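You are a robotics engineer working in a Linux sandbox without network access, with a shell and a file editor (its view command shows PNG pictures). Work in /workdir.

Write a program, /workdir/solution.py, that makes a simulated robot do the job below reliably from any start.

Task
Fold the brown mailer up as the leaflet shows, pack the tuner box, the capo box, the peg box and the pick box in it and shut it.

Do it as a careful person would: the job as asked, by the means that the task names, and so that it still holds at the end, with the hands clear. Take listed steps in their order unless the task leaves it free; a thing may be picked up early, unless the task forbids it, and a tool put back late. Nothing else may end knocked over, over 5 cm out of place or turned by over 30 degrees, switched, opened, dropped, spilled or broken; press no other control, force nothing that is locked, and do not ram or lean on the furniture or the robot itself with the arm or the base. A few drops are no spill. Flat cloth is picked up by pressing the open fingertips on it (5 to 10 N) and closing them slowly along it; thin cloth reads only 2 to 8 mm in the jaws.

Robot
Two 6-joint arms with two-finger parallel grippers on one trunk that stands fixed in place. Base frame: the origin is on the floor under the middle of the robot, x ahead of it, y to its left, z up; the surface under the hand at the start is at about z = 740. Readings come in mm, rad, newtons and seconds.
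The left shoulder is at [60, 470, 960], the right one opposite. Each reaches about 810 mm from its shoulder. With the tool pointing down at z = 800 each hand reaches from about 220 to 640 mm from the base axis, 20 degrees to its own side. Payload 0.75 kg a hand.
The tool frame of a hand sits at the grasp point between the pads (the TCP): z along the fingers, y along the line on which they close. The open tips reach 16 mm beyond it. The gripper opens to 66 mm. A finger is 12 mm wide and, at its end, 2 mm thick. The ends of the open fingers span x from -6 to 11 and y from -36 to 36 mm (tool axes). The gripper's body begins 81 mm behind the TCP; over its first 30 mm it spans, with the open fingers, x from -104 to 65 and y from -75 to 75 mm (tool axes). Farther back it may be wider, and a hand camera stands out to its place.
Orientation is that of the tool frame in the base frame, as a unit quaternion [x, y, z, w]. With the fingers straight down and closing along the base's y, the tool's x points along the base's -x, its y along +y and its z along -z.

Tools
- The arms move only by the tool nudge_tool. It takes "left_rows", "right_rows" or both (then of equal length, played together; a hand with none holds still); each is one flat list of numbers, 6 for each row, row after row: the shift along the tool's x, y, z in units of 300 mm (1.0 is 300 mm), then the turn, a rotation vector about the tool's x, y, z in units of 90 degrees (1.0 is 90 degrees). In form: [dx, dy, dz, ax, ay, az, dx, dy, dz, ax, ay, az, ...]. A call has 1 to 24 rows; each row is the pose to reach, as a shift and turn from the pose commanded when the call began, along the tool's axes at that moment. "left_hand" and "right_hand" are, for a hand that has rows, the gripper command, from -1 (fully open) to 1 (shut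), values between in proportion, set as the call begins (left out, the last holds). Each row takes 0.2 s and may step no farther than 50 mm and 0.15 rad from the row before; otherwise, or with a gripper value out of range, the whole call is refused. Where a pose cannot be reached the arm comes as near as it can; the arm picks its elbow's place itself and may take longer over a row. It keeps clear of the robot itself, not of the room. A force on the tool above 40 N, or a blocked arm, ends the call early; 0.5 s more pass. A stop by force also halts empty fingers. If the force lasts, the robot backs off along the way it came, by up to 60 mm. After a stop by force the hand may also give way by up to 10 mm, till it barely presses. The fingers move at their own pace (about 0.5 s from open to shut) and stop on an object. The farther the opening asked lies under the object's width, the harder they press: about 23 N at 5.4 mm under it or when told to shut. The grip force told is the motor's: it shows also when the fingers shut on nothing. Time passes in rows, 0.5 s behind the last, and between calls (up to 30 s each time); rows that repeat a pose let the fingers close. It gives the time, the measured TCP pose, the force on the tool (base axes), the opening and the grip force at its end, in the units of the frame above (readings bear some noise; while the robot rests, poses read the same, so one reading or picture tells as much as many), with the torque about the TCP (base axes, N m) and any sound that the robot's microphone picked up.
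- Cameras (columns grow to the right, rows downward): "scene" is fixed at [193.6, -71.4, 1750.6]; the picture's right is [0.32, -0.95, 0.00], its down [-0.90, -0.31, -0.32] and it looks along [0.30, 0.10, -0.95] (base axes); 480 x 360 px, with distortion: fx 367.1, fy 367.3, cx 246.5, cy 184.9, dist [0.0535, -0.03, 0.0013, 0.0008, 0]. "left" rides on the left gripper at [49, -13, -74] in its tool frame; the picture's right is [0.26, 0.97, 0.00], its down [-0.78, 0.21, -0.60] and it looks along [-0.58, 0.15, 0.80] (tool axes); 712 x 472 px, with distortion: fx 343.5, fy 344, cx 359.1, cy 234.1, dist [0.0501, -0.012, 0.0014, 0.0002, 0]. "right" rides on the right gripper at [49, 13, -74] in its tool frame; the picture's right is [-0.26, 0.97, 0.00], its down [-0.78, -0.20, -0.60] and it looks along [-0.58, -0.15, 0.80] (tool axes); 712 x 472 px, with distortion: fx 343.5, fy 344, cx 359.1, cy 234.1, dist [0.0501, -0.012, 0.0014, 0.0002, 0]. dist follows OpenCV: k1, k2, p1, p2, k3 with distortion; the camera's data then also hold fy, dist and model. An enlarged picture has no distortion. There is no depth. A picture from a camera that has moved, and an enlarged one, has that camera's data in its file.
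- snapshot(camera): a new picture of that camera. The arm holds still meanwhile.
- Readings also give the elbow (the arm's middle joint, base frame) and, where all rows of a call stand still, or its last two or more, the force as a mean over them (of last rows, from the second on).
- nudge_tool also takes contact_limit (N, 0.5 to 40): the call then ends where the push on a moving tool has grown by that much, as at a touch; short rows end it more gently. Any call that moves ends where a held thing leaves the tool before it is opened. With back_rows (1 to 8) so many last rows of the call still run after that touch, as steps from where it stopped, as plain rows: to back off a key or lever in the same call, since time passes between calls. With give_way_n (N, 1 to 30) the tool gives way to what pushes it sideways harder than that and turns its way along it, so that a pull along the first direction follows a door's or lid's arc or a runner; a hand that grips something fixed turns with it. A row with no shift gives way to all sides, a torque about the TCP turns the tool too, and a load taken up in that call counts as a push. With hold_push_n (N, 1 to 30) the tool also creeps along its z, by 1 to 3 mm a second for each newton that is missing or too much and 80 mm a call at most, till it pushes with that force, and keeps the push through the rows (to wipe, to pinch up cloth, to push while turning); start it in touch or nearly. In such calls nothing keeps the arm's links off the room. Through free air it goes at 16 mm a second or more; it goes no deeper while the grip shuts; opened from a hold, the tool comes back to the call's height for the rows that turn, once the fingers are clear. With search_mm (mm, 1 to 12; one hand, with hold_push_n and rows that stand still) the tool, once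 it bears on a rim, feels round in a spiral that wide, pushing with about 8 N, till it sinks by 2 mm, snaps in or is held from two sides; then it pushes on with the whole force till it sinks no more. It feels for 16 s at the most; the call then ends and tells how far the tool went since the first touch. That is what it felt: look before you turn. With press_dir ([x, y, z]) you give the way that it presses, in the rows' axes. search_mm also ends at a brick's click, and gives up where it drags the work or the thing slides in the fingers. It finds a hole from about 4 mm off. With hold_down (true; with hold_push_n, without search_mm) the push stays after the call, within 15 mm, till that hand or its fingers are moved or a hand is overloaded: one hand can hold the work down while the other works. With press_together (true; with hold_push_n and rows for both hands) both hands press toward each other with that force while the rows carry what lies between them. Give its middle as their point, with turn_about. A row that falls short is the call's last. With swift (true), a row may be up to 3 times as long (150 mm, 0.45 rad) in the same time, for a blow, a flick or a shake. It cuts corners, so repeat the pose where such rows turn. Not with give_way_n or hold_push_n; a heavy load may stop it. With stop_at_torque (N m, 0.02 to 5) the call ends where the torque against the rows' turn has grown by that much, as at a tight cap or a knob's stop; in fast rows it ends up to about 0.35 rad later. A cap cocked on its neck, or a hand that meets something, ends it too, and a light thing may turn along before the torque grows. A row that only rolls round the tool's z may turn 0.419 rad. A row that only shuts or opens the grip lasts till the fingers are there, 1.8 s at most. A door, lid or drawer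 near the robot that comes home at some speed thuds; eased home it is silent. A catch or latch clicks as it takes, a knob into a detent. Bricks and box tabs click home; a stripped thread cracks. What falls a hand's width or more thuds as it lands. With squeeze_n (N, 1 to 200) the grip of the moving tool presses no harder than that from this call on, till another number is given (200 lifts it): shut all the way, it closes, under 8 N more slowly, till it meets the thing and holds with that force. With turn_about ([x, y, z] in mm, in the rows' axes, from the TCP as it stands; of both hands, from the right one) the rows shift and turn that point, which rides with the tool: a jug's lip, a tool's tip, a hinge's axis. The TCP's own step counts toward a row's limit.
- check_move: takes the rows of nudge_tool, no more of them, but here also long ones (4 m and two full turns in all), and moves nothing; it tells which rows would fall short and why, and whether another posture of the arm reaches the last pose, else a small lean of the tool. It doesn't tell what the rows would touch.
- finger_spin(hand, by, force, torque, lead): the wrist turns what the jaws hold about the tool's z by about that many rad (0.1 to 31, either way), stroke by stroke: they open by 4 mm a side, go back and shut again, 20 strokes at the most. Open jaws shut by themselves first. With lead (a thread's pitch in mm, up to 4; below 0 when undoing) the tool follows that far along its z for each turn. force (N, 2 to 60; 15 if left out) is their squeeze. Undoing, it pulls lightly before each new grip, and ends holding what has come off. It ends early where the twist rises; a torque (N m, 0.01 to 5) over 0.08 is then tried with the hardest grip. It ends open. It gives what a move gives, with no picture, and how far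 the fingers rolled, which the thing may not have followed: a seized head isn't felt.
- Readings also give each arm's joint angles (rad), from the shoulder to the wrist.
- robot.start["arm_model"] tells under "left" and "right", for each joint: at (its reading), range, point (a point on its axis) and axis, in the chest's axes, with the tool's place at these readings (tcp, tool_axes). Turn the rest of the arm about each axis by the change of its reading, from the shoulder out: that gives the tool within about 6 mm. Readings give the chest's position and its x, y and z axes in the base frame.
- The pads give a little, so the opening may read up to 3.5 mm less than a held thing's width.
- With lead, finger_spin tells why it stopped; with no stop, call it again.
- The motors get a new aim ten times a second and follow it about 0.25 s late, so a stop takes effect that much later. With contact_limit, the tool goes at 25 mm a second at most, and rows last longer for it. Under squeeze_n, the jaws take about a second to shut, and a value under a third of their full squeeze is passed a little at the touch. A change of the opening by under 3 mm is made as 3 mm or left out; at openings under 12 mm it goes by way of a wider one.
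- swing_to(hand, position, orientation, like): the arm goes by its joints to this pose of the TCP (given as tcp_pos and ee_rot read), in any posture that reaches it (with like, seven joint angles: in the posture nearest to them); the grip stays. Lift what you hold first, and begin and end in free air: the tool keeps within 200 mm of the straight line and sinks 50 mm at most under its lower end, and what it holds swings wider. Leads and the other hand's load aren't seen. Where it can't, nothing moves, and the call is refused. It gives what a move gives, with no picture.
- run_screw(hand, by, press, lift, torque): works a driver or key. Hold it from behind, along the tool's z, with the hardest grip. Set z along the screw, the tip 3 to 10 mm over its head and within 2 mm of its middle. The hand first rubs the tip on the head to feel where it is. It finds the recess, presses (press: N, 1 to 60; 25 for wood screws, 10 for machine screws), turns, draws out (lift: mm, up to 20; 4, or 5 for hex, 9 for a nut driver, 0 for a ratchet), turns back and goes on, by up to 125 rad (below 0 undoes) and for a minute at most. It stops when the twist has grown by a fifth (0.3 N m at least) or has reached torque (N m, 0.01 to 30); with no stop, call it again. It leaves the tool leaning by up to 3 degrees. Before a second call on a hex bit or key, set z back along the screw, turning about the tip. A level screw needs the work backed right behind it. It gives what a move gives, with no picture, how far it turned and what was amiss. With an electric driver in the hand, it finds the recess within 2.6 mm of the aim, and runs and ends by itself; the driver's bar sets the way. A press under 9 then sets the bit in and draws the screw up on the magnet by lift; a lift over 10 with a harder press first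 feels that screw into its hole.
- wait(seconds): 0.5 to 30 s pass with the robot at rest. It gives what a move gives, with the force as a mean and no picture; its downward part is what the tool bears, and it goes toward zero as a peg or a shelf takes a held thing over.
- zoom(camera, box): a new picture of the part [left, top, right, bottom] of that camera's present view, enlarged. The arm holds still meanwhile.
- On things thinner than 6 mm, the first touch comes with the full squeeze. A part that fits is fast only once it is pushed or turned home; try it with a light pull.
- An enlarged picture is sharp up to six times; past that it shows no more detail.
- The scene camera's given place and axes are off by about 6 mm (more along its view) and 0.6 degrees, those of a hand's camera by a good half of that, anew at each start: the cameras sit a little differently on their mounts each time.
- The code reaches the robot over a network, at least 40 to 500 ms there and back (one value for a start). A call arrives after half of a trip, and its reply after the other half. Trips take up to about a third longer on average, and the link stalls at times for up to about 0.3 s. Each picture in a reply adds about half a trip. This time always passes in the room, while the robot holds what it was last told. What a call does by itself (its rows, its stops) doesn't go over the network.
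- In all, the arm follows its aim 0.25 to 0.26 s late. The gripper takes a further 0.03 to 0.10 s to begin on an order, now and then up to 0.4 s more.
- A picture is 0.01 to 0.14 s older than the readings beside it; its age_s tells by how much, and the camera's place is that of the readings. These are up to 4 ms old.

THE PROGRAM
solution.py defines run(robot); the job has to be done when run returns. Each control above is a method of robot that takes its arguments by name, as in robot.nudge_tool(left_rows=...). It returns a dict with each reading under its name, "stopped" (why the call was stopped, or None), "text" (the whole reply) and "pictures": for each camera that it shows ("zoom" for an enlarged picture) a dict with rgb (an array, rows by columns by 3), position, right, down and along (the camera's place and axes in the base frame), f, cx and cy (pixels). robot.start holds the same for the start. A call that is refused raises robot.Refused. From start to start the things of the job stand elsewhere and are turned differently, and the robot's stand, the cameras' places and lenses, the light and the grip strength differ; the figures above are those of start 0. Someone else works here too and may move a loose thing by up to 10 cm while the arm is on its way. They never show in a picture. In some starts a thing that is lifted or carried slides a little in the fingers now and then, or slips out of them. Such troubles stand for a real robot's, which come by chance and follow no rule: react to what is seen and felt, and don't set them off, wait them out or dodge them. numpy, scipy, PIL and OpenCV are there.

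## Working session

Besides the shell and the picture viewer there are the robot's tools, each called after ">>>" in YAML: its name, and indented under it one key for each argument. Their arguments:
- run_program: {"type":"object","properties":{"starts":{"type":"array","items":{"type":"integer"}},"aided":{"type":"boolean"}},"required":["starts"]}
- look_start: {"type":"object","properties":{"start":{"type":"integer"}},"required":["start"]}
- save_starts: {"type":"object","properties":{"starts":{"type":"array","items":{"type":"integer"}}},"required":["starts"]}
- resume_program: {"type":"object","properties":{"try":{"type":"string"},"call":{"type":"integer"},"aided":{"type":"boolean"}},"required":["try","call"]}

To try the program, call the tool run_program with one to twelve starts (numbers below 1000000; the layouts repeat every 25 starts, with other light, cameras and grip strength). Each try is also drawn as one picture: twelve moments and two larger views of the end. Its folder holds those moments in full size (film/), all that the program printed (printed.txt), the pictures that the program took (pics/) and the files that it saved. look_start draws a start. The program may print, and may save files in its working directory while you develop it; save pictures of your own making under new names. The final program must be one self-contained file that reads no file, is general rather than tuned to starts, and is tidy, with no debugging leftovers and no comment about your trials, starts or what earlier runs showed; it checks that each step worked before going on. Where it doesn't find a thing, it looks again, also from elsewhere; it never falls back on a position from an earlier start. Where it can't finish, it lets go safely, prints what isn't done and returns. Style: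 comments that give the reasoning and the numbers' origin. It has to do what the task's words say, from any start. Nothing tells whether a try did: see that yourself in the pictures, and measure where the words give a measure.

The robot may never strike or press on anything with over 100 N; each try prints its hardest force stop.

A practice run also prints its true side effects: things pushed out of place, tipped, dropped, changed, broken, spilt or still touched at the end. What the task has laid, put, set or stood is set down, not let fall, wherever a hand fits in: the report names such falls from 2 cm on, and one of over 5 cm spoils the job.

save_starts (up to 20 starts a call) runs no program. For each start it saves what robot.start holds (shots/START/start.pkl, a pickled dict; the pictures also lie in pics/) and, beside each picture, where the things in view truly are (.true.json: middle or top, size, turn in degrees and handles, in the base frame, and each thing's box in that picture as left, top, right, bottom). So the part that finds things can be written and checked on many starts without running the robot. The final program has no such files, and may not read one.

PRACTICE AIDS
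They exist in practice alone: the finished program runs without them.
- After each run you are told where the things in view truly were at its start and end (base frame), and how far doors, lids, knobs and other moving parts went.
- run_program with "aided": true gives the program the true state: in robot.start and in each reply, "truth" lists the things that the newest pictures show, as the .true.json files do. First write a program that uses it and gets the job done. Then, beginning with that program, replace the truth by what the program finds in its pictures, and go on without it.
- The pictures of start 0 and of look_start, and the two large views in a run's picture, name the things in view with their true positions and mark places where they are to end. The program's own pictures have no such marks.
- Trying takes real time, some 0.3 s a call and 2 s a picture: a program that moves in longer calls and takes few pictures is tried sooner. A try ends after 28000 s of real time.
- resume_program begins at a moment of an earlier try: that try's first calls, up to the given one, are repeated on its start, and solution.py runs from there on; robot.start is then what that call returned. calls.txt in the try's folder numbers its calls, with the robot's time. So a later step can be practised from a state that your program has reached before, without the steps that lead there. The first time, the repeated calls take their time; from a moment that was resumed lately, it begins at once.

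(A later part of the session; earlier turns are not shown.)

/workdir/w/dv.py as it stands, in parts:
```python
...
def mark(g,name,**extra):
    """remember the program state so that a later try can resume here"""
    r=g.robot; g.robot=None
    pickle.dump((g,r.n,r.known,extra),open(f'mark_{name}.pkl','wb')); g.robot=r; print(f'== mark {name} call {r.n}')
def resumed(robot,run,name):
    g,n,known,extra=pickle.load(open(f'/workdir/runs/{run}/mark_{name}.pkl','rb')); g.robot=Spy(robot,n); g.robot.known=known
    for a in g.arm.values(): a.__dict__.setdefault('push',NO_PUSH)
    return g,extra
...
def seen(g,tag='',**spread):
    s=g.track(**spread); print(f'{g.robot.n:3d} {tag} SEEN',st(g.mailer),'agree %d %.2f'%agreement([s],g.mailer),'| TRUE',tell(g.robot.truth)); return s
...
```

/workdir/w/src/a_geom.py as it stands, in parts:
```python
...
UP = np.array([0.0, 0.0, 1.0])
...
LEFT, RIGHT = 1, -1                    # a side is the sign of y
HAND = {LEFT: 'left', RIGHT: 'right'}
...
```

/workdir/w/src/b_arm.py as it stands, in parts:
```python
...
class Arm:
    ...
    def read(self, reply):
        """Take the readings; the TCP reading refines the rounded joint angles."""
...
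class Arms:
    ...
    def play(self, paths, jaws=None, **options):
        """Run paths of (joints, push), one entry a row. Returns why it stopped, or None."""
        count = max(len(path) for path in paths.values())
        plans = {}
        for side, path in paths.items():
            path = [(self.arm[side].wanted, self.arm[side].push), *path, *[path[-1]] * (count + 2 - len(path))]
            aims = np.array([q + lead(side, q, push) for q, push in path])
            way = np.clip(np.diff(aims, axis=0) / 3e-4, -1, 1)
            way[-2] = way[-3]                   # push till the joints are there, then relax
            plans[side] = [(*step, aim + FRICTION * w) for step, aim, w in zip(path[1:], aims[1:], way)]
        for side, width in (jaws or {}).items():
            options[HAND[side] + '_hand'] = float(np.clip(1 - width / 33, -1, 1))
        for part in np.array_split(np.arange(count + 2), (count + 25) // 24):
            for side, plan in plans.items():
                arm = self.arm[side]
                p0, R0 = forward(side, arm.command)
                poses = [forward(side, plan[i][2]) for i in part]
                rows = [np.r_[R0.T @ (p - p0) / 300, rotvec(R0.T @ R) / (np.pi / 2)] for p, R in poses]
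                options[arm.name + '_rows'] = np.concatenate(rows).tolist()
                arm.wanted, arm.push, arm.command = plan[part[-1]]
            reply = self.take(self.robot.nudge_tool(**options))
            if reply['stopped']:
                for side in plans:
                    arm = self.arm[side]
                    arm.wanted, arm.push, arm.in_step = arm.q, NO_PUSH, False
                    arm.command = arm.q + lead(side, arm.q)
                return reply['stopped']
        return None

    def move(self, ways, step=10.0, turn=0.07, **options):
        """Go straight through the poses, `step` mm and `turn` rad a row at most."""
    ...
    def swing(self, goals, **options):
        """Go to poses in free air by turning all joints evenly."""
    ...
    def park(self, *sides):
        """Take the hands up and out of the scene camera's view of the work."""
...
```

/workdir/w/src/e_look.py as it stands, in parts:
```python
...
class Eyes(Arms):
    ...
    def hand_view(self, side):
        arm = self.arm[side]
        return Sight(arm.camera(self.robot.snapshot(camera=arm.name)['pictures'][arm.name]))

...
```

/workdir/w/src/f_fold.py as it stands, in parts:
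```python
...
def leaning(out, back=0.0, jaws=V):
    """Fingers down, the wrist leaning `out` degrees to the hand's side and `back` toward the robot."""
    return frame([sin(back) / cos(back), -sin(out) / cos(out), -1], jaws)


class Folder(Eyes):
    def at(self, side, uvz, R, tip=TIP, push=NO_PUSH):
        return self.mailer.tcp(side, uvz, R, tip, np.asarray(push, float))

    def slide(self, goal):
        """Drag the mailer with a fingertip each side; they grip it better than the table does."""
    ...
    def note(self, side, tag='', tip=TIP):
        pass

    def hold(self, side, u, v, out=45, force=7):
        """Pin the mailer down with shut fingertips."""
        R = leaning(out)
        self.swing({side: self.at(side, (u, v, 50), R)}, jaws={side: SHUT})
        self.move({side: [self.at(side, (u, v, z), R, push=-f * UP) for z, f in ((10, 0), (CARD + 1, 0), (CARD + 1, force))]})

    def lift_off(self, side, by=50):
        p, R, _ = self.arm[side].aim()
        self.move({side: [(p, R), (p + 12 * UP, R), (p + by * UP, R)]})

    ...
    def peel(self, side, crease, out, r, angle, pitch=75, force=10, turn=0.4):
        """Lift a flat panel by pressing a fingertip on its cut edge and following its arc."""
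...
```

```bash
cd /workdir; cat w/src/c_model.py w/src/d_see.py
```

```text
from b_arm import *
# --------------------------------------------------------------------------
# The mailer. Its own axes: origin in the middle of the floor panel, u toward
# the lid, v to the left, z up from the table. The outlines were measured on
# pictures of the flat blank. A fold angle is 0 when flat, 90 when made.
# --------------------------------------------------------------------------
CARD = 3.0                     # thickness
HINGE_Z = CARD / 2             # creases lie in the card's middle plane
WALL_U = 55.5                  # creases of the front and back wall
EAR_V, OUTER_V, TOP_V, INNER_V, EDGE_V = 90.0, 93.3, 150.4, 157.0, 211.3
LID_U, FLAP_U, WING_V = 112.3, 218.5, 82.1
TAG = {LEFT: 'L', RIGHT: 'R'}


def make_panels():
    """name -> (parent, point on the crease, crease axis, flat outline)."""
    def flip(points, su, sv):
        return [(su * u, sv * v) for u, v in points]

    def strip(u0, u1, v0, v1):
        return [(-u0, v0), (u0, v0), (u1, v1), (-u1, v1)]

    notch = [(-112 + 11 * sin(a), 11 * cos(a)) for a in range(0, 181, 45)]
    flap = [(FLAP_U, 76.8), (249.5, 76.8), (259.5, 74.1), (266.8, 66.8), (269.5, 56.8)]
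    ear = [(58.8, EAR_V), (58.8, 137), (62, 140.2), (94.5, 140.2), (108, 116), (110.5, EAR_V)]
    wing = [(114.8, WING_V), (118, 95), (128, 108), (143, 120), (160, 129.2), (196, 129.2), (212.5, WING_V)]
    panels = {
        'floor': (None, None, None, strip(WALL_U, WALL_U, -OUTER_V, OUTER_V)),
        'front': ('floor', (-WALL_U, 0), (0, 1),
                  [(-WALL_U, -EAR_V), (-WALL_U, EAR_V), (-112, EAR_V)] + notch + [(-112, -EAR_V)]),
        'back': ('floor', (WALL_U, 0), (0, -1), [(WALL_U, -EAR_V), (WALL_U, EAR_V), (LID_U, EAR_V), (LID_U, -EAR_V)]),
        'lid': ('back', (LID_U, 0), (0, -1), [(LID_U, -WING_V), (LID_U, WING_V), (FLAP_U, WING_V), (FLAP_U, -WING_V)]),
        'flap': ('lid', (FLAP_U, 0), (0, -1), flap + flip(flap[::-1], 1, -1)),
    }
    for s, t in TAG.items():
        panels['backear' + t] = ('back', (0, EAR_V * s), (s, 0), flip(ear, 1, s))
        panels['frontear' + t] = ('front', (0, EAR_V * s), (s, 0), flip(ear, -1, s))
        panels['outer' + t] = ('floor', (0, OUTER_V * s), (s, 0), strip(56.5, 56.5, OUTER_V * s, TOP_V * s))
        panels['top' + t] = ('outer' + t, (0, TOP_V * s), (s, 0), strip(53, 52.6, TOP_V * s, INNER_V * s))
        panels['inner' + t] = ('top' + t, (0, INNER_V * s), (s, 0), strip(52.6, 49.6, INNER_V * s, EDGE_V * s))
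        panels['wing' + t] = ('lid', (0, WING_V * s), (s, 0), flip(wing, 1, s))
    return panels


PANELS = make_panels()


class Mailer(dict):
    """The mailer's state: x, y (mm) and yaw (degrees) of its floor, and every fold angle."""

    def __missing__(self, name):
        return 0.0

    def but(self, **changes):
        return Mailer(self, **changes)

    def axes(self):
        return rot_z(np.radians(self['yaw']))

    def point(self, uvz):
        return np.asarray(uvz, float) @ self.axes().T + [self['x'], self['y'], TABLE]

    def local(self, p):
        return (p - np.array([self['x'], self['y'], TABLE])) @ self.axes()

    def placed(self):
        """name -> (R, t) that take flat coordinates, z from the middle plane, to the room."""
        out = {'floor': (self.axes(), self.point([0, 0, HINGE_Z]))}
        for name, (parent, at, axis, _) in PANELS.items():
            if parent:
                R, t = out[parent]
                fold, at = rot(np.radians(self[name]) * np.array([*axis, 0.0])), np.array([*at, 0.0])
                out[name] = R @ fold, t + R @ (at - fold @ at)
        return out

    def tcp(self, side, uvz, R, tip, push=NO_PUSH):
        """The TCP pose that puts the tool point `tip` at uvz.

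        All is given as for the left hand, and mirrored for the right one."""
        p = np.asarray(uvz, float) - R @ tip
        if side == RIGHT:
            p, R, push = MIRROR @ p, MIRROR @ R @ MIRROR, MIRROR @ push
        return Pose(self.point(p), self.axes() @ R, self.axes() @ push)


from c_model import *
# --------------------------------------------------------------------------
# Seeing the mailer. Its faces are brown; the table is grey and its cut edges
# are nearly black, so red minus blue drops to nothing along its outline.
# --------------------------------------------------------------------------


def project(camera, points):
    d = np.asarray(points, float) - camera['position']
    z = np.maximum(d @ camera['along'], 1.0)
    x, y = d @ camera['right'] / z, d @ camera['down'] / z
    if camera.get('dist') is not None:
        k1, k2, p1, p2, k3 = camera['dist']
        r2 = np.minimum(x * x + y * y, 3.0)
        g = 1 + k1 * r2 + k2 * r2 ** 2 + k3 * r2 ** 3
        x, y = (x * g + 2 * p1 * x * y + p2 * (r2 + 2 * x * x),
                y * g + p1 * (r2 + 2 * y * y) + 2 * p2 * x * y)
    return np.stack([camera['f'] * x + camera['cx'], camera.get('fy', camera['f']) * y + camera['cy']], -1)


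def view_axes(camera):
    return np.column_stack([camera['right'], camera['down'], camera['along']])


def shifted(camera, by):
    """The camera moved by by[:3] (mm) and turned by by[3:] (rad)."""
    view = rot(by[3:]) @ view_axes(camera)
    return dict(camera, position=camera['position'] + by[:3], right=view[:, 0], down=view[:, 1], along=view[:, 2])


def sample(image, pixels, outside=0.0):
    return map_coordinates(image, [pixels[..., 1], pixels[..., 0]], order=1, cval=outside)


def table_colour(rgb):
    """The table is the commonest of the bright things that are least brown."""
    f = cv2.GaussianBlur(rgb.astype(np.float32), (0, 0), 1.5)
    grey, warmth = f.mean(2), np.log((f[..., 0] + 4) / (f[..., 2] + 4))
    bright = grey > 0.6 * np.percentile(grey, 90)
    return np.median(f[bright & (warmth < np.percentile(warmth[bright], 10) + 0.1)], 0)


class Sight:
    """A picture with its true camera, its colours taken relative to the table's."""

    def __init__(self, camera, white=None):
        self.camera = camera
        white = table_colour(camera['rgb']) if white is None else white
        self.colour = cv2.GaussianBlur(camera['rgb'].astype(np.float32), (0, 0), 0.7) / white.astype(np.float32)
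        self.brown = self.colour[..., 0] - self.colour[..., 2]
        # The arms are the only broad dark grey things; what they hide counts neither way.
        dark = (self.colour.mean(2) < 0.42) & (self.brown < 0.05)
        arms = cv2.morphologyEx(dark.astype(np.uint8), cv2.MORPH_OPEN, np.ones((9, 9), np.uint8))
        self.brown[cv2.dilate(arms, np.ones((7, 7), np.uint8)) > 0] = np.nan


def make_marks(spacing=4.0):
    """Points along all panel borders: panel number, flat place, outward normal."""
    marks, fences = [], []
    for number, (_, _, _, outline) in enumerate(PANELS.values()):
        outline = np.array(outline, np.float32)
        if cv2.contourArea(outline, True) < 0:
            outline = outline[::-1]
        for a, b in zip(outline, np.roll(outline, -1, 0)):
            length = np.linalg.norm(b - a)
            t, n = (b - a) / length, int((length - 3) / spacing)
            marks += [(number, *(a + t * (1.5 + (k + 0.5) / n * (length - 3))), 0, t[1], -t[0], 0) for k in range(n)]
        hull = cv2.convexHull(outline)[:, 0].astype(float)
        sides = np.roll(hull, -1, 0) - hull
        normals = sides[:, ::-1] * [1, -1] / np.linalg.norm(sides, axis=1)[:, None]
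        fences.append((normals, (normals * hull).sum(1)))
    marks = np.array(marks, float)
    return marks[:, 0].astype(int), marks[:, 1:4], marks[:, 4:7], fences


MARK_PANEL, MARK_AT, MARK_OUT, FENCES = make_marks()


def panel_poses(mailer):
    placed = mailer.placed().values()
    return np.array([R for R, _ in placed]), np.array([t for _, t in placed])


def first_hit(poses, eye, targets):
    """For rays from the eye: how far along (1 is the target) a card face is met, and whose."""
    nearest, whose = np.full(len(targets), np.inf), np.full(len(targets), -1)
    for number, (R, t, (normals, limits)) in enumerate(zip(*poses, FENCES)):
        start, ray = (eye - t) @ R, (targets - eye) @ R
        far = (np.sign(start[2]) * CARD / 2 - start[2]) / (ray[:, 2] + 1e-12)
        hit = (far > 0) & (far < nearest) & ((start[:2] + far[:, None] * ray[:, :2]) @ normals.T < limits).all(1)
        nearest[hit], whose[hit] = far[hit], number
    return nearest, whose


class Border:
    """The marks at which a camera sees a brown face end, for one state of the mailer."""

    def __init__(self, mailer, camera):
        poses = panel_poses(mailer)
        R, t = poses[0][MARK_PANEL], poses[1][MARK_PANEL]
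        eye, normal = camera['position'], R[:, :, 2]
        flat = MARK_AT + np.outer(np.sign(((eye - t) * normal).sum(1)), UP) * CARD / 2
        at, out = np.einsum('nij,nj->ni', R, flat) + t, np.einsum('nij,nj->ni', R, MARK_OUT)
        distance = np.linalg.norm(at - eye, axis=1)
        ray, pixel = (at - eye) / distance[:, None], distance / camera['f']
        across = np.cross(np.cross(normal, out), ray)
        across /= np.linalg.norm(across, axis=1)[:, None]
        across *= np.sign((across * out).sum(1))[:, None]
        step = across * pixel[:, None]
        seen = (first_hit(poses, eye, at - 0.5 * step)[1] == MARK_PANEL) & (first_hit(poses, eye, at - 3 * step)[1] >= 0)
        # Just outside there has to be no other face, or else the panel's own dark cut edge.
        band = -CARD * np.sign(flat[:, 2]) * (normal * across).sum(1) / pixel
        beyond = np.minimum(first_hit(poses, eye, at + step)[0], first_hit(poses, eye, at + 3 * step)[0])
        keep = seen & (np.isinf(beyond) | (band > 1.8) & ((beyond - 1) * distance > 6))
        self.panel, self.flat, self.at = MARK_PANEL[keep], flat[keep], at[keep]
        self.pixels = project(camera, self.at)
        self.normals = project(camera, self.at + step[keep]) - self.pixels
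        along = project(camera, self.at + np.cross(normal, out)[keep]) - self.pixels
        along /= np.linalg.norm(along, axis=1)[:, None]
        self.normals -= along * (self.normals * along).sum(1)[:, None]
        self.normals /= np.linalg.norm(self.normals, axis=1)[:, None]

    def points(self, mailer):
        R, t = panel_poses(mailer)
        return np.einsum('nij,nj->ni', R[self.panel], self.flat) + t[self.panel]

    def match(self, sight, reach):
        """Search `reach` pixels either way. Returns the pixels found, which were, and which were in view."""
        steps = np.arange(-reach - 2, reach + 2.01, 0.5)
        brown = sample(sight.brown, self.pixels[:, None] + steps[None, :, None] * self.normals[:, None], np.nan)
        inner, outer = brown[:, :-8], np.minimum(brown[:, 8:], brown[:, 6:-2])
        drop = np.nan_to_num(brown[:, 2:-6] - brown[:, 6:-2])
        score = drop * ((outer < 0.55 * inner) & (inner > 0.05)) * (1 - 0.3 * (steps[4:-4] / reach) ** 2)
        rows, best = np.arange(len(score)), score.argmax(1)
        k = np.clip(best, 1, score.shape[1] - 2)
        a, b, c = drop[rows, k - 1], drop[rows, k], drop[rows, k + 1]
        offset = steps[4 + k] + 0.5 * np.clip((a - c) / (2 * (a - 2 * b + c) - 1e-9), -1, 1)
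        found = (k == best) & (score[rows, k] > 0.025)
        return self.pixels + offset[:, None] * self.normals, found, np.isfinite(brown[:, len(steps) // 2])


def robust_step(misses, x, spread, scale):
    """One Gauss-Newton step on pixel misses, with a prior of the given spread round 0."""
    e = misses(x)
    J = np.column_stack([(misses(x + d) - e) / d.sum() for d in np.diag(spread * 0.01)])
    weights = 1 / (1 + (e / scale) ** 2)
    H = J.T @ (J * weights[:, None]) + np.diag(spread ** -2.0)
    return x - np.linalg.solve(H, J.T @ (weights * e) + x / spread ** 2), H


def locate_camera(sight, mailer):
    """Where a camera stood, from its view of the flat blank: (camera, information matrix) or None."""
    told = sight.camera
    # An arm's pose is off by up to 6 degrees: first try picture shifts and rolls that large.
    mask = cv2.GaussianBlur(np.nan_to_num(np.clip(sight.brown / 0.2, 0, 1) * 2 - 1), (0, 0), 3)
    shifts = np.mgrid[-60:61:6, -60:61:6].reshape(2, -1).T
    best, x = -np.inf, np.zeros(6)
    for roll in np.radians(np.arange(-8, 9, 2)):
        border = Border(mailer, shifted(told, np.r_[0, 0, 0, roll * told['along']]))
        at = border.pixels + shifts[:, None]
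        score = (sample(mask, at - 5 * border.normals) - sample(mask, at + 5 * border.normals)).sum(1)
        if score.max() > best:
            best, (du, dv) = score.max(), 0.85 * shifts[score.argmax()] / told['f']
            x[3:] = roll * told['along'] + dv * told['right'] - du * told['down']
    for reach in (20, 12, 8, 5, 4, 3):
        border = Border(mailer, shifted(told, x))
        pixels, found, in_view = border.match(sight, reach)
        if found.sum() < 60:
            return None

        def misses(by):
            return ((project(shifted(told, by), border.at) - pixels) * border.normals).sum(1)[found]

        for _ in range(3):
            x, H = robust_step(misses, x, np.array([15, 15, 15, 0.1, 0.1, 0.1]), max(0.7, reach / 6))
    if (np.abs(misses(x)) < 1).sum() < 0.7 * in_view.sum():
        return None
    return shifted(told, x), H


def refine(sights, mailer, spread, reaches=(8, 5, 3, 3)):
    """Fit the named parts of the state; `spread` tells how far each may be off."""
    names, x = list(spread), np.zeros(len(spread))

    def state(by):
        return mailer.but(**{name: mailer[name] + d for name, d in zip(names, by)})

    for reach in reaches:
        borders = [Border(state(x), sight.camera) for sight in sights]
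        matches = [border.match(sight, reach) for border, sight in zip(borders, sights)]

        def misses(by):
            return np.concatenate([((project(s.camera, b.points(state(by))) - m[0]) * b.normals).sum(1)[m[1]]
                                   for s, b, m in zip(sights, borders, matches)])

        for _ in range(2):
            x, _ = robust_step(misses, x, np.array(list(spread.values()), float), max(0.7, reach / 5))
    return state(x)


def agreement(sights, mailer, names=PANELS):
    """How many border marks of these panels are in view, and the share of them that is seen in place."""
    numbers = [list(PANELS).index(name) for name in names]
    hits = total = 0
    for sight in sights:
        border = Border(mailer, sight.camera)
        pixels, found, in_view = border.match(sight, 3)
        mine = np.isin(border.panel, numbers) & in_view
        hits += (mine & found & (np.linalg.norm(pixels - border.pixels, axis=1) < 1.5)).sum()
        total += mine.sum()
    return total, hits / max(total, 1)
```

```bash
cd /workdir; cat w/src/e_look.py w/src/f_fold.py w/dv.py
```

```text
from d_see import *
# --------------------------------------------------------------------------
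# Looking and calibrating.
# --------------------------------------------------------------------------
POSE = ('x', 'y', 'yaw')

# Views of the flat blank for calibration, as for the left hand: lean of the
# fingers toward the robot and toward the other side (as slopes), roll (rad),
# the camera's distance, and how far left of the middle it looks. They differ
# in every joint and span the postures in which the hands then work.
CALIBRATION_VIEWS = ((0, 0.35, 0, 330, 60), (-0.1, 0.5, 1.5, 280, 30), (0, 1.2, 1.5, 260, 90),
                     (0, 1.4, 0, 260, 90), (0.3, 1.0, 0.4, 260, 20), (-0.5, 0.9, -1.3, 260, 60),
                     (0.3, 0.3, -1.2, 280, 110), (-0.6, 0.1, 2.4, 260, 110))


def find_blank(sight):
    """The flat blank anywhere within reach, by matching its shape on a map of the table."""
    cell, reach = 4.0, 75                       # mm; cells from the middle to the farthest corner
    xs, ys = np.arange(-100, 900, cell), np.arange(-600, 600, cell)
    ground = np.stack([*np.meshgrid(xs, ys, indexing='ij'), np.full((len(xs), len(ys)), TABLE)], -1)
    brown = sample(sight.brown, project(sight.camera, ground), np.nan)
    brown = np.nan_to_num(np.clip(brown / 0.2, 0, 1) * 2 - 1).astype(np.float32)
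    best = -np.inf, None
    for yaw in range(-180, 180, 4):
        shape = np.zeros((2 * reach + 1,) * 2, np.uint8)
        for _, _, _, outline in PANELS.values():
            corners = np.array(outline) @ rot_z(np.radians(yaw))[:2, :2].T / cell + reach
            cv2.fillPoly(shape, [np.round(corners[:, ::-1]).astype(np.int32)], 1)
        # Only a band each side of the outline counts, so the wooden floor gains nothing.
        brush = np.ones((7, 7), np.uint8)
        pattern = 2.0 * shape - cv2.erode(shape, brush) - cv2.dilate(shape, brush)
        score = cv2.matchTemplate(brown, pattern.astype(np.float32), cv2.TM_CCORR)
        i, j = np.unravel_index(score.argmax(), score.shape)
        if score[i, j] > best[0]:
            best = score[i, j], Mailer(x=xs[i + reach], y=ys[j + reach], yaw=float(yaw))
    return refine([sight], best[1], dict(x=10, y=10, yaw=5))


class Eyes(Arms):
    """The arms with their cameras and what is known of the mailer."""

    def __init__(self, robot):
        super().__init__(robot)
        self.scene = dict(robot.start['pictures']['scene'])
        self.scene_error = np.zeros(6)
        self.mailer = None

    def overview(self):
        return Sight(shifted(self.robot.snapshot(camera='scene')['pictures']['scene'], self.scene_error))

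    def close_view(self, points):
        """An enlarged scene picture that just holds these points."""
        pixels = project(shifted(self.scene, self.scene_error), points)
        size = np.array(self.scene['rgb'].shape[1::-1], float)
        middle = (pixels.max(0) + pixels.min(0)) / 2
        half = size / 2 * np.clip(((np.ptp(pixels, axis=0) + 12) / size).max(), 1 / 6, 1)
        middle = np.clip(middle, half, size - half)
        box = [int(round(v)) for v in (*(middle - half), *(middle + half))]
        return Sight(shifted(self.robot.zoom(camera='scene', box=box)['pictures']['zoom'], self.scene_error))

    def mailer_view(self, mailer=None, names=PANELS):
        placed = (mailer or self.mailer).placed()
        return self.close_view([placed[n][0] @ [*p, 0] + placed[n][1] for n in names for p in PANELS[n][3]])

    def hand_view(self, side):
        arm = self.arm[side]
        return Sight(arm.camera(self.robot.snapshot(camera=arm.name)['pictures'][arm.name]))

    def look_for_blank(self):
        """Find the flat blank with the scene camera. Returns the close view too."""
        for _ in range(3):
            rough = find_blank(self.overview())
            sight = self.mailer_view(rough)
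            located = locate_camera(sight, rough)
            if located:
                return refine([sight], rough, dict(x=10, y=10, yaw=5)), sight
            self.park()
        raise Trouble('the flat mailer was not found')

    def calibration_views(self, side, blank):
        arm, views = self.arm[side], []
        for back, across, roll, distance, v in CALIBRATION_VIEWS:
            R = frame([-back, -side * across, -1], [0, 1, 0]) @ rot_z(side * roll)
            eye = blank.point([20, 0, 0]) + [0, side * v, 0] - distance * R @ unit([-0.35, 0, 0.93])
            eye[0] = max(eye[0], 270)           # off the robot's deck
            p = eye - R @ arm.mount[0]
            p[2] = max(p[2], TABLE + 100)
            while (q := arm.joints_for((p, R))) is None or q[2] < 0.6:
                p += [-3, 10 * side, 0]         # back toward the shoulder till the elbow is bent
                if abs(p[1]) > 400:
                    break
            else:
                self.swing({side: (p, R)})
                sight = self.hand_view(side)
                located = locate_camera(sight, blank)
                if located:
                    # Edge noise of half a pixel, plus what the arm model can't explain.
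                    spread = np.linalg.inv(located[1]) / 4 + np.diag([0.3] * 3 + [0.001] * 3) ** 2
                    views.append((arm, arm.q.copy(), located[0], np.linalg.cholesky(np.linalg.inv(spread)).T))
        self.park(side)
        return views

    def calibrate(self):
        """Use the flat blank as a target to find the errors of both arms and all cameras."""
        n = len(ERROR_SPREAD)
        spread = np.r_[ERROR_SPREAD, ERROR_SPREAD, 12, 12, 0.02]
        for _ in range(4):
            blank, sight = self.look_for_blank()
            views = {side: self.calibration_views(side, blank) for side in HAND}
            after, _ = self.look_for_blank()
            if max(abs(after[k] - blank[k]) for k in POSE) > 1 or min(map(len, views.values())) < 5:
                continue                        # it was moved meanwhile, or badly seen
            middle = blank.point([0, 0, 0])

            def corrected(camera, x):
                """A camera located against the blank, when the blank truly lies x[-3:] farther."""
                lever = camera['position'] - middle
                return shifted(camera, np.r_[rot_z(x[-1]) @ lever - lever + [x[-3], x[-2], 0], 0, 0, x[-1]])

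            def misses(x):
                out = [x / spread]
                for arm, q, located, weight in views[LEFT] + views[RIGHT]:
                    model = arm.camera({}, q, x[:n] if arm.side == LEFT else x[n:2 * n])
                    seen = corrected(located, x)
                    out.append(weight @ np.r_[model['position'] - seen['position'],
                                              rotvec(view_axes(model) @ view_axes(seen).T)])
                return np.concatenate(out)

            fit = least_squares(misses, 0 * spread, x_scale=spread, loss='soft_l1', f_scale=3, max_nfev=12)
            if np.median(np.abs(fit.fun[len(spread):])) > 2:
                continue
            x = fit.x
            self.arm[LEFT].errors, self.arm[RIGHT].errors = x[:n], x[n:2 * n]
            seen, told = corrected(locate_camera(sight, blank)[0], x), sight.camera
            self.scene_error = np.r_[seen['position'] - told['position'], rotvec(view_axes(seen) @ view_axes(told).T)]
            self.mailer = blank.but(x=blank['x'] + x[-3], y=blank['y'] + x[-2], yaw=blank['yaw'] + np.degrees(x[-1]))
            return
        raise Trouble('the arms could not be calibrated on the flat mailer')


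from e_look import *
# --------------------------------------------------------------------------
# Folding. Poses are given in the mailer's axes as for the left hand.
# --------------------------------------------------------------------------
U, V = np.array([1.0, 0, 0]), np.array([0, 1.0, 0])
OPEN, SHUT = 66.0, 0.0
TIP = np.array([2.5, 0, 16])           # the shut fingertips, in the tool's axes
WORK = dict(x=342.0, y=0.0, yaw=0.0)


def finger(width, which=1):
    """The inner edge of one fingertip, in the tool's axes."""
    return TIP + [0, which * width / 2, 0]


def leaning(out, back=0.0, jaws=V):
    """Fingers down, the wrist leaning `out` degrees to the hand's side and `back` toward the robot."""
    return frame([sin(back) / cos(back), -sin(out) / cos(out), -1], jaws)


class Folder(Eyes):

    def at(self, side, uvz, R, tip=TIP, push=NO_PUSH):
        return self.mailer.tcp(side, uvz, R, tip, np.asarray(push, float))

    def slide(self, goal):
        """Drag the mailer with a fingertip each side; they grip it better than the table does."""
        R = leaning(30)
        self.swing({s: self.at(s, (0, 65, 70), R) for s in HAND}, jaws={s: SHUT for s in HAND})
        self.move({s: [self.at(s, (0, 65, z), R) for z in (8, CARD - 5)] for s in HAND})
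        start, ways = self.mailer, {s: [] for s in HAND}
        for t in np.linspace(0, 1, 6):
            self.mailer = start.but(**{k: start[k] + t * (goal[k] - start[k]) for k in POSE})
            for s in HAND:
                ways[s].append(self.at(s, (0, 65, CARD - 5), R))
        self.move(ways, step=8)
        self.move({s: [self.at(s, (0, 65, z), R) for z in (8, 70)] for s in HAND})

    def track(self, **spread):
        sight = self.mailer_view()
        self.mailer = refine([sight], self.mailer, dict(dict(x=5, y=5, yaw=3), **spread), (12, 8, 5, 3, 3))
        return sight

    def note(self, side, tag='', tip=TIP):
        pass

    def hold(self, side, u, v, out=45, force=7):
        """Pin the mailer down with shut fingertips."""
        R = leaning(out)
        self.swing({side: self.at(side, (u, v, 50), R)}, jaws={side: SHUT})
        self.move({side: [self.at(side, (u, v, z), R, push=-f * UP) for z, f in ((10, 0), (CARD + 1, 0), (CARD + 1, force))]})

    def lift_off(self, side, by=50):
        p, R, _ = self.arm[side].aim()
        self.move({side: [(p, R), (p + 12 * UP, R), (p + by * UP, R)]})

    def tip_at(self, side, tip=TIP):
        """Where a tool point is, in the mailer's axes as for the left hand."""
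        p, R = self.arm[side].pose()
        return self.mailer.local(p + R @ (tip * [1, side, 1])) * [1, side, 1]

    def peel(self, side, crease, out, r, angle, pitch=75, force=10, turn=0.4):
        """Lift a flat panel by pressing a fingertip on its cut edge and following its arc."""
        arm, crease = self.arm[side], np.array([*crease, 0.0])
        which = 1 if out @ (V - U) > 0 else -1
        tip = finger(OPEN, which)

        def arc(a, radius, push, z):
            radial, lean = out * cos(a) + UP * sin(a), pitch + turn * a
            R = frame(-out * cos(lean) - UP * sin(lean), which * out)
            return self.at(side, crease + radius * radial + z * UP, R, tip, push)

        self.swing({side: arc(0, r + 5, NO_PUSH, 50)}, jaws={side: OPEN})
        self.move({side: [arc(0, r + 3, NO_PUSH, 10), arc(0, r + 2, NO_PUSH, 1), arc(0, r + 2, -3 * UP, 1)]}, step=6)
        self.note(side, 'down', tip)
        p, R, push = self.arm[-side].aim()
        toward = self.mailer.axes() @ (out * [1, side, 1])
        self.move({-side: [(p + 5 * toward, R, push + 5 * toward)]}, step=2)
        planted = self.tip_at(side, finger(arm.width, which))
        r, low = min(r, (planted - crease) @ out - 3) , planted[2]
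        self.note(side, 'drag', tip)
        self.move({side: [arc(0, r, -2 * UP - force * out, low - 1)]}, step=1)
        self.note(side, 'edge', tip)
        self.move({side: [arc(a, r, -force * (out * cos(a) + UP * sin(a)), low) for a in (2, 5, *np.linspace(9, angle, 9))]})
        self.note(side, 'up', tip); self.note(-side, 'hold')
        self.move({side: [arc(angle, r + 3, NO_PUSH, low), arc(angle, r + 15, NO_PUSH, low)]})


"""development harness"""
import sys,os,pickle,time
sys.path.insert(0,'/workdir/w/src')
import glob,importlib
_last=sorted(os.path.basename(f)[:-3] for f in glob.glob('/workdir/w/src/?_*.py'))[-1]
globals().update({k:v for k,v in vars(importlib.import_module(_last)).items() if not k.startswith('__')})
np.set_printoptions(precision=1,suppress=True,linewidth=200)
SH={'front wall':'front','back wall':'back','lid':'lid','tuck flap':'flap','lid flap':'flap'}
for s,t in (('left','L'),('right','R')):
    SH.update({s+' outer wall':'outer'+t,s+' wall top':'top'+t,s+' inner wall':'inner'+t,s+' front ear':'frontear'+t,s+' back ear':'backear'+t,s+' lid wing':'wing'+t})
def angles(T): return {SH.get(t['name'][13:],t['name'][13:]):t['now'] for t in T or [] if 'now' in t}
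def true_pose(T):
    m=[t for t in T or [] if t['name']=='brown mailer']
    if not m: return None
    m=m[0]; yaw=(m['yaw']+180)%180-90
    return dict(x=m['centre'][0],y=m['centre'][1],yaw=yaw,z=m['centre'][2],tilt=m['tilt'])
def tell(T):
    p=true_pose(T)
    return ' '.join(f'{k}={v:.0f}' for k,v in sorted(angles(T).items()) if abs(v)>0.9)+(f" @{p['x']:.0f},{p['y']:.0f},{p['yaw']:.0f}"+(f" z{p['z']:.0f} tilt{p['tilt']}" if p['tilt'] or p['z']>742 else '') if p else '')
class Spy:
    """wraps the robot: counts calls, keeps the last truth"""
    def __init__(s,r,n=0): s.r=r; s.start=r.start; s.Refused=r.Refused; s.n=n; s.truth=r.start.get('truth'); s.t=r.start.get('t',0); s.known={}; s.log=[]
    def __getattr__(s,k):
        if k.startswith('__'): raise AttributeError(k)
        f=getattr(s.r,k)
        def call(**kw):
            r=f(**kw); s.n+=1; s.t=r.get('t',s.t)
            if r.get('truth'): s.truth=r['truth']; s.known.update(angles(s.truth))
            if r.get('stopped'): print('  !! call',s.n,'STOP',r['stopped'])
            odd=[l for l in r["text"].split("\n") if not l.startswith(("stops so far","stopped in",'t:','left_','right_','chest','scene','zoom','left:','right:','left joints','right joints'))]
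            if odd and k not in('snapshot','zoom'): print('  !! call',s.n,' | '.join(odd)[:200])
            return r
        return call
def show(g,side,m,tag='',tip=(2.5,0,16.)):
    a=g.arm[side]; p,R=a.pose(); P,S,_=a.aim(); tip=np.array(tip)*[1,side,1]; A=m.axes()
    print(f"{g.robot.n:3d} {tag} {a.name[0]} tip",m.local(p+R@tip),'lag',A.T@(P+S@tip-p-R@tip),'F',np.round(A.T@a.force),'w',a.width,tell(g.robot.truth))
def mark(g,name,**extra):
    """remember the program state so that a later try can resume here"""
    r=g.robot; g.robot=None
    pickle.dump((g,r.n,r.known,extra),open(f'mark_{name}.pkl','wb')); g.robot=r; print(f'== mark {name} call {r.n}')
def resumed(robot,run,name):
    g,n,known,extra=pickle.load(open(f'/workdir/runs/{run}/mark_{name}.pkl','rb')); g.robot=Spy(robot,n); g.robot.known=known
    for a in g.arm.values(): a.__dict__.setdefault('push',NO_PUSH)
    return g,extra
def drawn(sight,m,scale=1,wire=False):
    im=cv2.resize(sight.camera['rgb'],None,fx=scale,fy=scale,interpolation=cv2.INTER_CUBIC)[:,:,::-1].copy()
    b=Border(m,sight.camera); px,f,v=b.match(sight,3); good=f&(np.linalg.norm(px-b.pixels,axis=1)<1.5)
    for p,g_,v_ in zip(b.pixels,good,v):
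        if abs(p).max()<5000: cv2.circle(im,tuple(int(x) for x in ((p+.5)*scale-.5)*8),8,(0,255,0) if g_ else (0,0,255) if v_ else (255,128,0),-1,cv2.LINE_AA,3)
    return im
def sheet(ims,cols,name='/workdir/w/a.png'):
    H=max(i.shape[0] for i in ims);W=max(i.shape[1] for i in ims); o=[]
    for i in ims: z=np.zeros((H,W,3),np.uint8); z[:i.shape[0],:i.shape[1]]=i; o.append(z)
    while len(o)%cols: o.append(np.zeros((H,W,3),np.uint8))
    cv2.imwrite(name,np.vstack([np.hstack(o[r:r+cols]) for r in range(0,len(o),cols)]))
def arr(c): return dict(c,**{k:np.array(c[k],float) for k in('position','right','down','along')})
def st(m): return ' '.join(f'{k}={v:.1f}' if k in POSE else f'{k}={v:.0f}' for k,v in m.items() if k in POSE or abs(v)>1)
def seen(g,tag='',**spread):
    s=g.track(**spread); print(f'{g.robot.n:3d} {tag} SEEN',st(g.mailer),'agree %d %.2f'%agreement([s],g.mailer),'| TRUE',tell(g.robot.truth)); return s
def keep(g,name,s=None,m=None):
    s=s or g.mailer_view(); pickle.dump((s.camera,m or g.mailer,g.robot.truth),open(f'pic_{name}.pkl','wb')); return s
def verbose(): Folder.note=lambda g,side,tag='',tip=TIP: show(g,side,g.mailer,tag,tip)
verbose()

SHOTS=[]
def tipshot(g,side,tip=TIP,half=60,cam=None,tag=''):
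    a=g.arm[side]; p,R=a.pose(); c=g.arm[cam or side]
    camera=c.camera(g.robot.r.start['pictures'].get(c.name) or g.hand_view(c.side).camera)
    x,y=project(camera,p+R@(tip*[1,side,1]))
    im=g.robot.zoom(camera=c.name,box=[int(x-half),int(y-half*.66),int(x+half),int(y+half*.66)])['pictures']['zoom']['rgb']
    im=cv2.resize((255*(im/255.)**.7).astype(np.uint8)[:,:,::-1],(480,318),interpolation=cv2.INTER_AREA)
    cv2.putText(im,f'{g.robot.n} {tag}',(3,14),0,0.5,(0,0,255),1); SHOTS.append(im); sheet(SHOTS,3)
```

```bash
cd /workdir; ls; ls runs; ls start0 start0/pics; ls runs/025_start18; cat shots/0/pics/*scene*.true.json | head -80
```

```text
pics
runs
shots
solution.py
start0
w
003_start0
004_start0
005_start0
006_start0
006_start1
006_start3
007_start18
008_start18
009_start18
010_start18
011_start18
012_start18
013_start18
013_start3
014_start18
015_start12
015_start18
015_start7
016_start18
017_start18
018_start18
019_start18
020_start18
021_start18
022_start18
023_start18
024_start18
025_start18
start0:
pics

start0/pics:
000_left.json
000_left.png
000_right.json
000_right.png
000_scene.json
000_scene.png
calls.txt
film
film.png
pics
printed.txt
solution.py
{"time_s": 0.0, "things": [{"name": "brown mailer", "centre": [350.0, 24.0, 741.0], "size": [186.0, 111.0, 3.0], "yaw": -76.0, "tilt": 0, "foot_top_z": [740.0, 743.0], "box": [195, 218, 265, 265]}, {"name": "tuner box", "centre": [464.0, 289.0, 750.0], "size": [58.0, 34.0, 20.0], "yaw": -63.0, "tilt": 0, "foot_top_z": [740.0, 760.0]}, {"name": "brown mailer inside", "top": [354.0, 25.0, 743.0], "size": [142.0, 84.0], "yaw": -76.0}, {"name": "capo box", "centre": [688.0, 256.0, 749.0], "size": [52.0, 34.0, 18.0], "yaw": -87.0, "tilt": 0, "foot_top_z": [740.0, 758.0], "box": [187, 105, 207, 121]}, {"name":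 "peg box", "centre": [553.0, -230.0, 750.0], "size": [58.0, 34.0, 20.0], "yaw": -60.0, "tilt": 0, "foot_top_z": [740.0, 760.0], "box": [327, 194, 352, 211]}, {"name": "pick box", "centre": [440.0, -233.0, 749.0], "size": [52.0, 34.0, 18.0], "yaw": -106.0, "tilt": 0, "foot_top_z": [740.0, 758.0], "box": [333, 234, 342, 244]}, {"name": "brown mailer right front ear", "centre": [298.0, -107.0, 741.0], "handles": [[307.0, -125.0, 741.0]], "moves": "turns", "axis": [-0.97, -0.25, 0.0], "pivot": [290.0, -84.0, 741.0], "now": -0.0, "shut_open": [90.0, 0.0], "box": [261, 265, 281, 285]}, {"name": "brown mailer right wall top", "centre": [388.0, -125.0, 741.0], "moves": "turns", "axis": [-0.97, -0.25, 0.0], "pivot": [387.0, -122.0, 741.0], "now": 0.0, "shut_open": [90.0, 0.0]}, {"name": "brown mailer right outer wall", "centre": [380.0, -94.0, 741.0], "moves": "turns", "axis": [-0.97, -0.25, 0.0], "pivot": [373.0, -66.0, 741.0], "now": -0.0, "shut_open": [90.0, 0.0], "box": [264, 224, 285, 265]}, {"name": "brown mailer right inner wall", "centre": [396.0, -155.0, 741.0], "handles": [[401.0, -175.0, 741.0]], "moves": "turns", "axis": [-0.97, -0.25, 0.0], "pivot": [389.0, -128.0, 741.0], "now": 0.0, "shut_open": [90.0, 0.0], "box": [287, 255, 305, 265]}, {"name": "brown mailer left outer wall", "centre": [320.0, 142.0, 741.0], "moves": "turns", "axis": [0.97, 0.25, 0.0], "pivot": [327.0, 114.0, 741.0], "now": -0.0, "shut_open": [90.0, 0.0], "box": [174, 218, 200, 259]}, {"name": "brown mailer left wall top", "centre": [312.0, 173.0, 741.0], "moves": "turns", "axis": [0.97, 0.25, 0.0], "pivot": [313.0, 170.0, 741.0], "now": 0.0, "shut_open": [90.0, 0.0], "box": [172, 219, 179, 256]}, {"name": "brown mailer right back ear", "centre": [458.0, -66.0, 741.0], "handles": [[459.0, -86.0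, 741.0]], "moves": "turns", "axis": [-0.97, -0.25, 0.0], "pivot": [454.0, -42.0, 741.0], "now": 0.0, "shut_open": [90.0, 0.0], "box": [265, 205, 284, 224]}, {"name": "brown mailer left inner wall", "centre": [304.0, 203.0, 741.0], "handles": [[299.0, 223.0, 741.0]], "moves": "turns", "axis": [0.97, 0.25, 0.0], "pivot": [311.0, 176.0, 741.0], "now": 0.0, "shut_open": [90.0, 0.0], "box": [152, 217, 178, 256]}, {"name": "brown mailer front wall", "centre": [269.0, 3.0, 741.0], "moves": "turns", "axis": [-0.25, 0.97, 0.0], "pivot": [296.0, 10.0, 741.0], "now": 0.0, "shut_open": [90.0, 0.0], "box": [193, 259, 263, 286]}, {"name": "brown mailer left back ear", "centre": [402.0, 155.0, 741.0], "handles": [[393.0, 173.0, 741.0]], "moves": "turns", "axis": [0.97, 0.25, 0.0], "pivot": [410.0, 132.0, 741.0], "now": 0.0, "shut_open": [90.0, 0.0]}]}
```

View /workdir/start0/pics/000_scene.png

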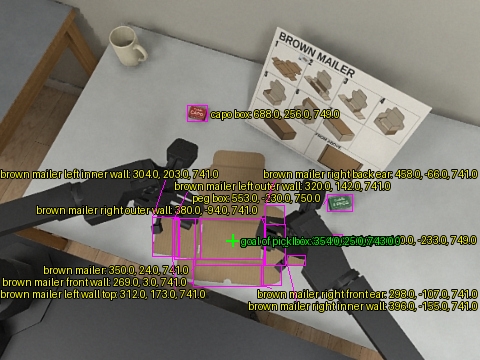

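```bash
cd /workdir; python - <<'E'
import re
p='w/src/f_fold.py'; s=open(p).read()
s=s.replace("""        self.move({s: [self.at(s, (0, 65, z), R) for z in (8, CARD - 5)] for s in HAND})
""","""        self.move({s: [self.at(s, (0, 65, z), R, push=-f * UP) for z, f in ((10, 0), (CARD, 0), (CARD, 5))] for s in HAND})
""").replace("""ways[s].append(self.at(s, (0, 65, CARD - 5), R))""","""ways[s].append(self.at(s, (0, 65, CARD), R, push=-5 * UP))""")
open(p,'w').write(s)
E
cat > solution.py <<'E'
import sys
sys.path.insert(0,'/workdir/w')
from dv import *
def run(robot):
    g,_=resumed(robot,'016_start18','flat')
    g.slide(dict(x=362,y=10,yaw=0)); g.park(); seen(g)
    for s in HAND:
        g.hold(-s,0,-154,50,force=8)
        g.peel(s,(0,INNER_V),V,EDGE_V-INNER_V,50)
        g.lift_off(s); g.lift_off(-s); g.park(); g.mailer['inner'+TAG[s]]=20; seen(g,**{'inner'+TAG[s]:20})
    mark(g,'inner')
    g.hold(RIGHT,-25,20,45,force=8)
    g.peel(LEFT,(-WALL_U,30),-U,56.5,60)
    g.lift_off(LEFT); g.lift_off(RIGHT); g.park(); g.mailer['front']=25; seen(g,front=20)
    mark(g,'front')
E
```

```text
(no output)
```

>>> resume_program:
  try: "runs/016_start18"
  call: 53
  aided: true

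```text
start 18: the program ran to its end; ended at 247 s after 45 calls; force stops 1, the hardest at 40 N; side effects: none; picture: runs/026_start18/film.png
truly, at the start (base frame, mm): brown mailer middle [335.0, 63.0, 741.0], turned -85.0 degrees; tuner box middle [410.0, 318.0, 750.0], turned -73.0 degrees; brown mailer inside top [339.0, 63.0, 743.0], turned -85.0 degrees; capo box middle [515.0, 324.0, 749.0], turned -103.0 degrees; peg box middle [667.0, -271.0, 750.0], turned -94.0 degrees; pick box middle [432.0, -187.0, 749.0], turned -87.0 degrees; brown mailer left lid wing middle [491.0, 181.0, 741.0], turned to 0.0 degrees (shut 90.0, open 0.0); brown mailer left back ear middle [406.0, 185.0, 741.0], turned to 0.0 degrees (shut 90.0, open 0.0); brown mailer right wall top middle [349.0, -90.0, 741.0], turned to 0.0 degrees (shut 90.0, open 0.0); brown mailer right inner wall middle [352.0, -121.0, 741.0], turned to 0.0 degrees (shut 90.0, open 0.0); brown mailer right outer wall middle [346.0, -59.0, 741.0], turned to -0.0 degrees (shut 90.0, open 0.0); brown mailer left inner wall middle [317.0, 247.0, 741.0], turned to 0.0 degrees (shut 90.0, open 0.0); brown mailer right front ear middle [263.0, -59.0, 741.0], turned to -0.0 degrees (shut 90.0, open 0.0); brown mailer left wall top middle [320.0, 216.0, 741.0], turned to 0.0 degrees (shut 90.0, open 0.0); brown mailer right back ear middle [428.0, -43.0, 741.0], turned to 0.0 degrees (shut 90.0, open 0.0); brown mailer left outer wall middle [323.0, 184.0, 741.0], turned to -0.0 degrees (shut 90.0, open 0.0)
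truly, at the end (base frame, mm): brown mailer middle [401.0, -19.0, 742.0], turned -103.0 degrees; tuner box middle [410.0, 318.0, 750.0], turned -73.0 degrees; brown mailer inside top [405.0, -20.0, 743.0], turned -103.0 degrees; capo box middle [515.0, 324.0, 749.0], turned -103.0 degrees; peg box middle [667.0, -271.0, 750.0], turned -94.0 degrees; pick box middle [449.0, -204.0, 749.0], turned -98.0 degrees; brown mailer right inner wall middle [358.0, -199.0, 742.0], turned to -0.0 degrees (shut 90.0, open 0.0); brown mailer right wall top middle [365.0, -169.0, 742.0], turned to 0.3 degrees (shut 90.0, open 0.0); brown mailer left inner wall middle [444.0, 161.0, 742.0], turned to 0.6 degrees (shut 90.0, open 0.0); brown mailer left front ear middle [347.0, 111.0, 742.0], turned to 0.2 degrees (shut 90.0, open 0.0); brown mailer right outer wall middle [373.0, -138.0, 742.0], turned to 0.0 degrees (shut 90.0, open 0.0); brown mailer left wall top middle [437.0, 131.0, 742.0], turned to 0.3 degrees (shut 90.0, open 0.0); brown mailer right front ear middle [294.0, -111.0, 742.0], turned to 0.0 degrees (shut 90.0, open 0.0); brown mailer right back ear middle [455.0, -150.0, 742.0], turned to 0.2 degrees (shut 90.0, open 0.0); brown mailer left outer wall middle [430.0, 100.0, 742.0], turned to 0.0 degrees (shut 90.0, open 0.0); brown mailer right lid wing middle [540.0, -158.0, 742.0], turned to 0.2 degrees (shut 90.0, open 0.0)
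truly, parts that move: brown mailer left lid wing turns from 90 (shut) to 0 (open) degrees: 0 at the start, 0 to 0.1 on the way, 0.1 at the end; brown mailer left back ear turns from 90 (shut) to 0 (open) degrees: 0 at the start, 0 to 0.3 on the way, 0.3 at the end; brown mailer right wall top turns from 90 (shut) to 0 (open) degrees: 0 at the start, -0.1 to 0.7 on the way, 0.3 at the end; brown mailer right inner wall turns from 90 (shut) to 0 (open) degrees: 0 at the start, 0 to 0 on the way, -0 at the end; brown mailer right outer wall turns from 90 (shut) to 0 (open) degrees: -0 at the start, -0.1 to 0.3 on the way, 0 at the end; brown mailer left inner wall turns from 90 (shut) to 0 (open) degrees: 0 at the start, -0.1 to 1.3 on the way, 0.6 at the end; brown mailer right front ear turns from 90 (shut) to 0 (open) degrees: -0 at the start, -0 to -0 on the way, 0 at the end; brown mailer left wall top turns from 90 (shut) to 0 (open) degrees: 0 at the start, 0 to 0.6 on the way, 0.3 at the end
  !! call 56 STOP stopped in row 7 (right hand): the force on the tool passed its limit at 40 N (the readings are from after the stop); the commanded pose is now the measured one
 61  SEEN x=351.9 y=6.3 yaw=1.2 agree 334 0.96 | TRUE  @348,3,1
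 65 down l tip [ -0.5 214.4   1.7] lag [ 0.5 -1.1 -0.7] F [-3.  3. 12.] w 65.5  @348,3,1
 66 drag l tip [  0.1 215.2   1.4] lag [-0.1 -1.9 -0.4] F [-2.  4. 12.] w 65.5  @351,7,1
 67 edge l tip [  1.4 213.9   1.9] lag [-1.4 -2.6 -1.4] F [-6. 22. 11.] w 65.9  @352,7,1
  !! call 68 STOP stopped in row 11 (left hand): the arm was blocked (hand on the other arm); the commanded pose is now the measured one
 68 up l tip [ 20.8 230.2  29.2] lag [0. 0. 0.] F [ 4. -4. -2.] w 65.9 innerL=1 @372,-5,-1
 68 hold r tip [ 26.8 143.9   2.6] lag [-26.8  15.1   1.4] F [3. 3. 1.] w 0.0 innerL=1 @372,-5,-1
 74  SEEN x=377.1 y=-4.2 yaw=-1.1 innerL=4 agree 323 0.88 | TRUE innerL=1 @375,-8,-2
 78 down r tip [  12.  -230.5    3. ] lag [-12.   17.2  -2. ] F [-0.  0. -1.] w 65.9  @375,-8,-2
 79 drag r tip [  12.  -230.4    3.1] lag [-12.   17.1  -2.1] F [ 0.  0. -1.] w 65.9  @373,-12,-1
 80 edge r tip [   8.1 -207.2    9.5] lag [-8.1 -4.1 -7.3] F [ 3. -2. -2.] w 64.7  @373,-12,-1
 81 up r tip [  21.6 -222.8   44.8] lag [-21.6  30.9  -0.1] F [ -9. -23.   2.] w 64.7  @386,-5,0
 81 hold l tip [  15.7 -149.7    3.5] lag [-15.7  -9.3   0.5] F [ 1. 10. 10.] w 0.0  @386,-5,0
 86  SEEN x=381.1 y=-8.0 yaw=-0.5 innerL=4 agree 333 0.95 | TRUE innerL=1 @378,-11,-1
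== mark inner call 86
 90 down l tip [-115.3   30.     1.4] lag [ 1.3  0.  -0.4] F [ 2. -1.  3.] w 65.1  @378,-12,-1
 91 drag l tip [-115.2   30.     1.5] lag [ 1.2 -0.  -0.5] F [-0. -1.  2.] w 65.5  @374,-11,-1
 92 edge l tip [-79.4  43.2   4.5] lag [-32.6 -13.2  -4. ] F [-5.  2.  2.] w 65.9 front=3 @402,-20,-13
 93 up l tip [-59.6  49.8  37.4] lag [-24.1 -19.8  13.1] F [-6.  8.  0.] w 65.5  @401,-20,-13
 93 hold r tip [-16.1 -37.1   3.2] lag [-13.9  17.1   0.8] F [ 1. -2.  5.] w 0.0  @401,-20,-13
 98  SEEN x=382.0 y=-10.5 yaw=-0.3 innerL=4 front=18 agree 332 0.07 | TRUE  @401,-19,-13
== mark front call 98
```

```bash
cd /workdir; python - <<'E'
p='w/src/b_arm.py'; s=open(p).read()
s=s.replace("""                for side in plans:
                    arm = self.arm[side]
                    arm.wanted""","""                for arm in self.arm.values():   # a stop sets both commands to the measured poses
                    arm.wanted""")
open(p,'w').write(s)
E
cat > solution.py <<'E'
import sys
sys.path.insert(0,'/workdir/w')
from dv import *
def run(robot):
    g,_=resumed(robot,'016_start18','flat')
    g.robot.r.start['pictures']['left']=g.hand_view(LEFT).camera
    g.robot.r.start['pictures']['right']=g.hand_view(RIGHT).camera
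    R = leaning(30)
    g.swing({s: g.at(s, (0, 65, 70), R) for s in HAND}, jaws={s: SHUT for s in HAND})
    g.move({s: [g.at(s, (0, 65, z), R, push=-f * UP) for z, f in ((10, 0), (CARD, 0), (CARD, 5))] for s in HAND})
    for s in HAND: g.note(s)
    for u in (3,6,9,12,16,20):
        g.move({s:[g.at(s,(u,65,CARD),R,push=-5*UP)] for s in HAND})
        for s in HAND: g.note(s,str(u))
E
```

```text
(no output)
```

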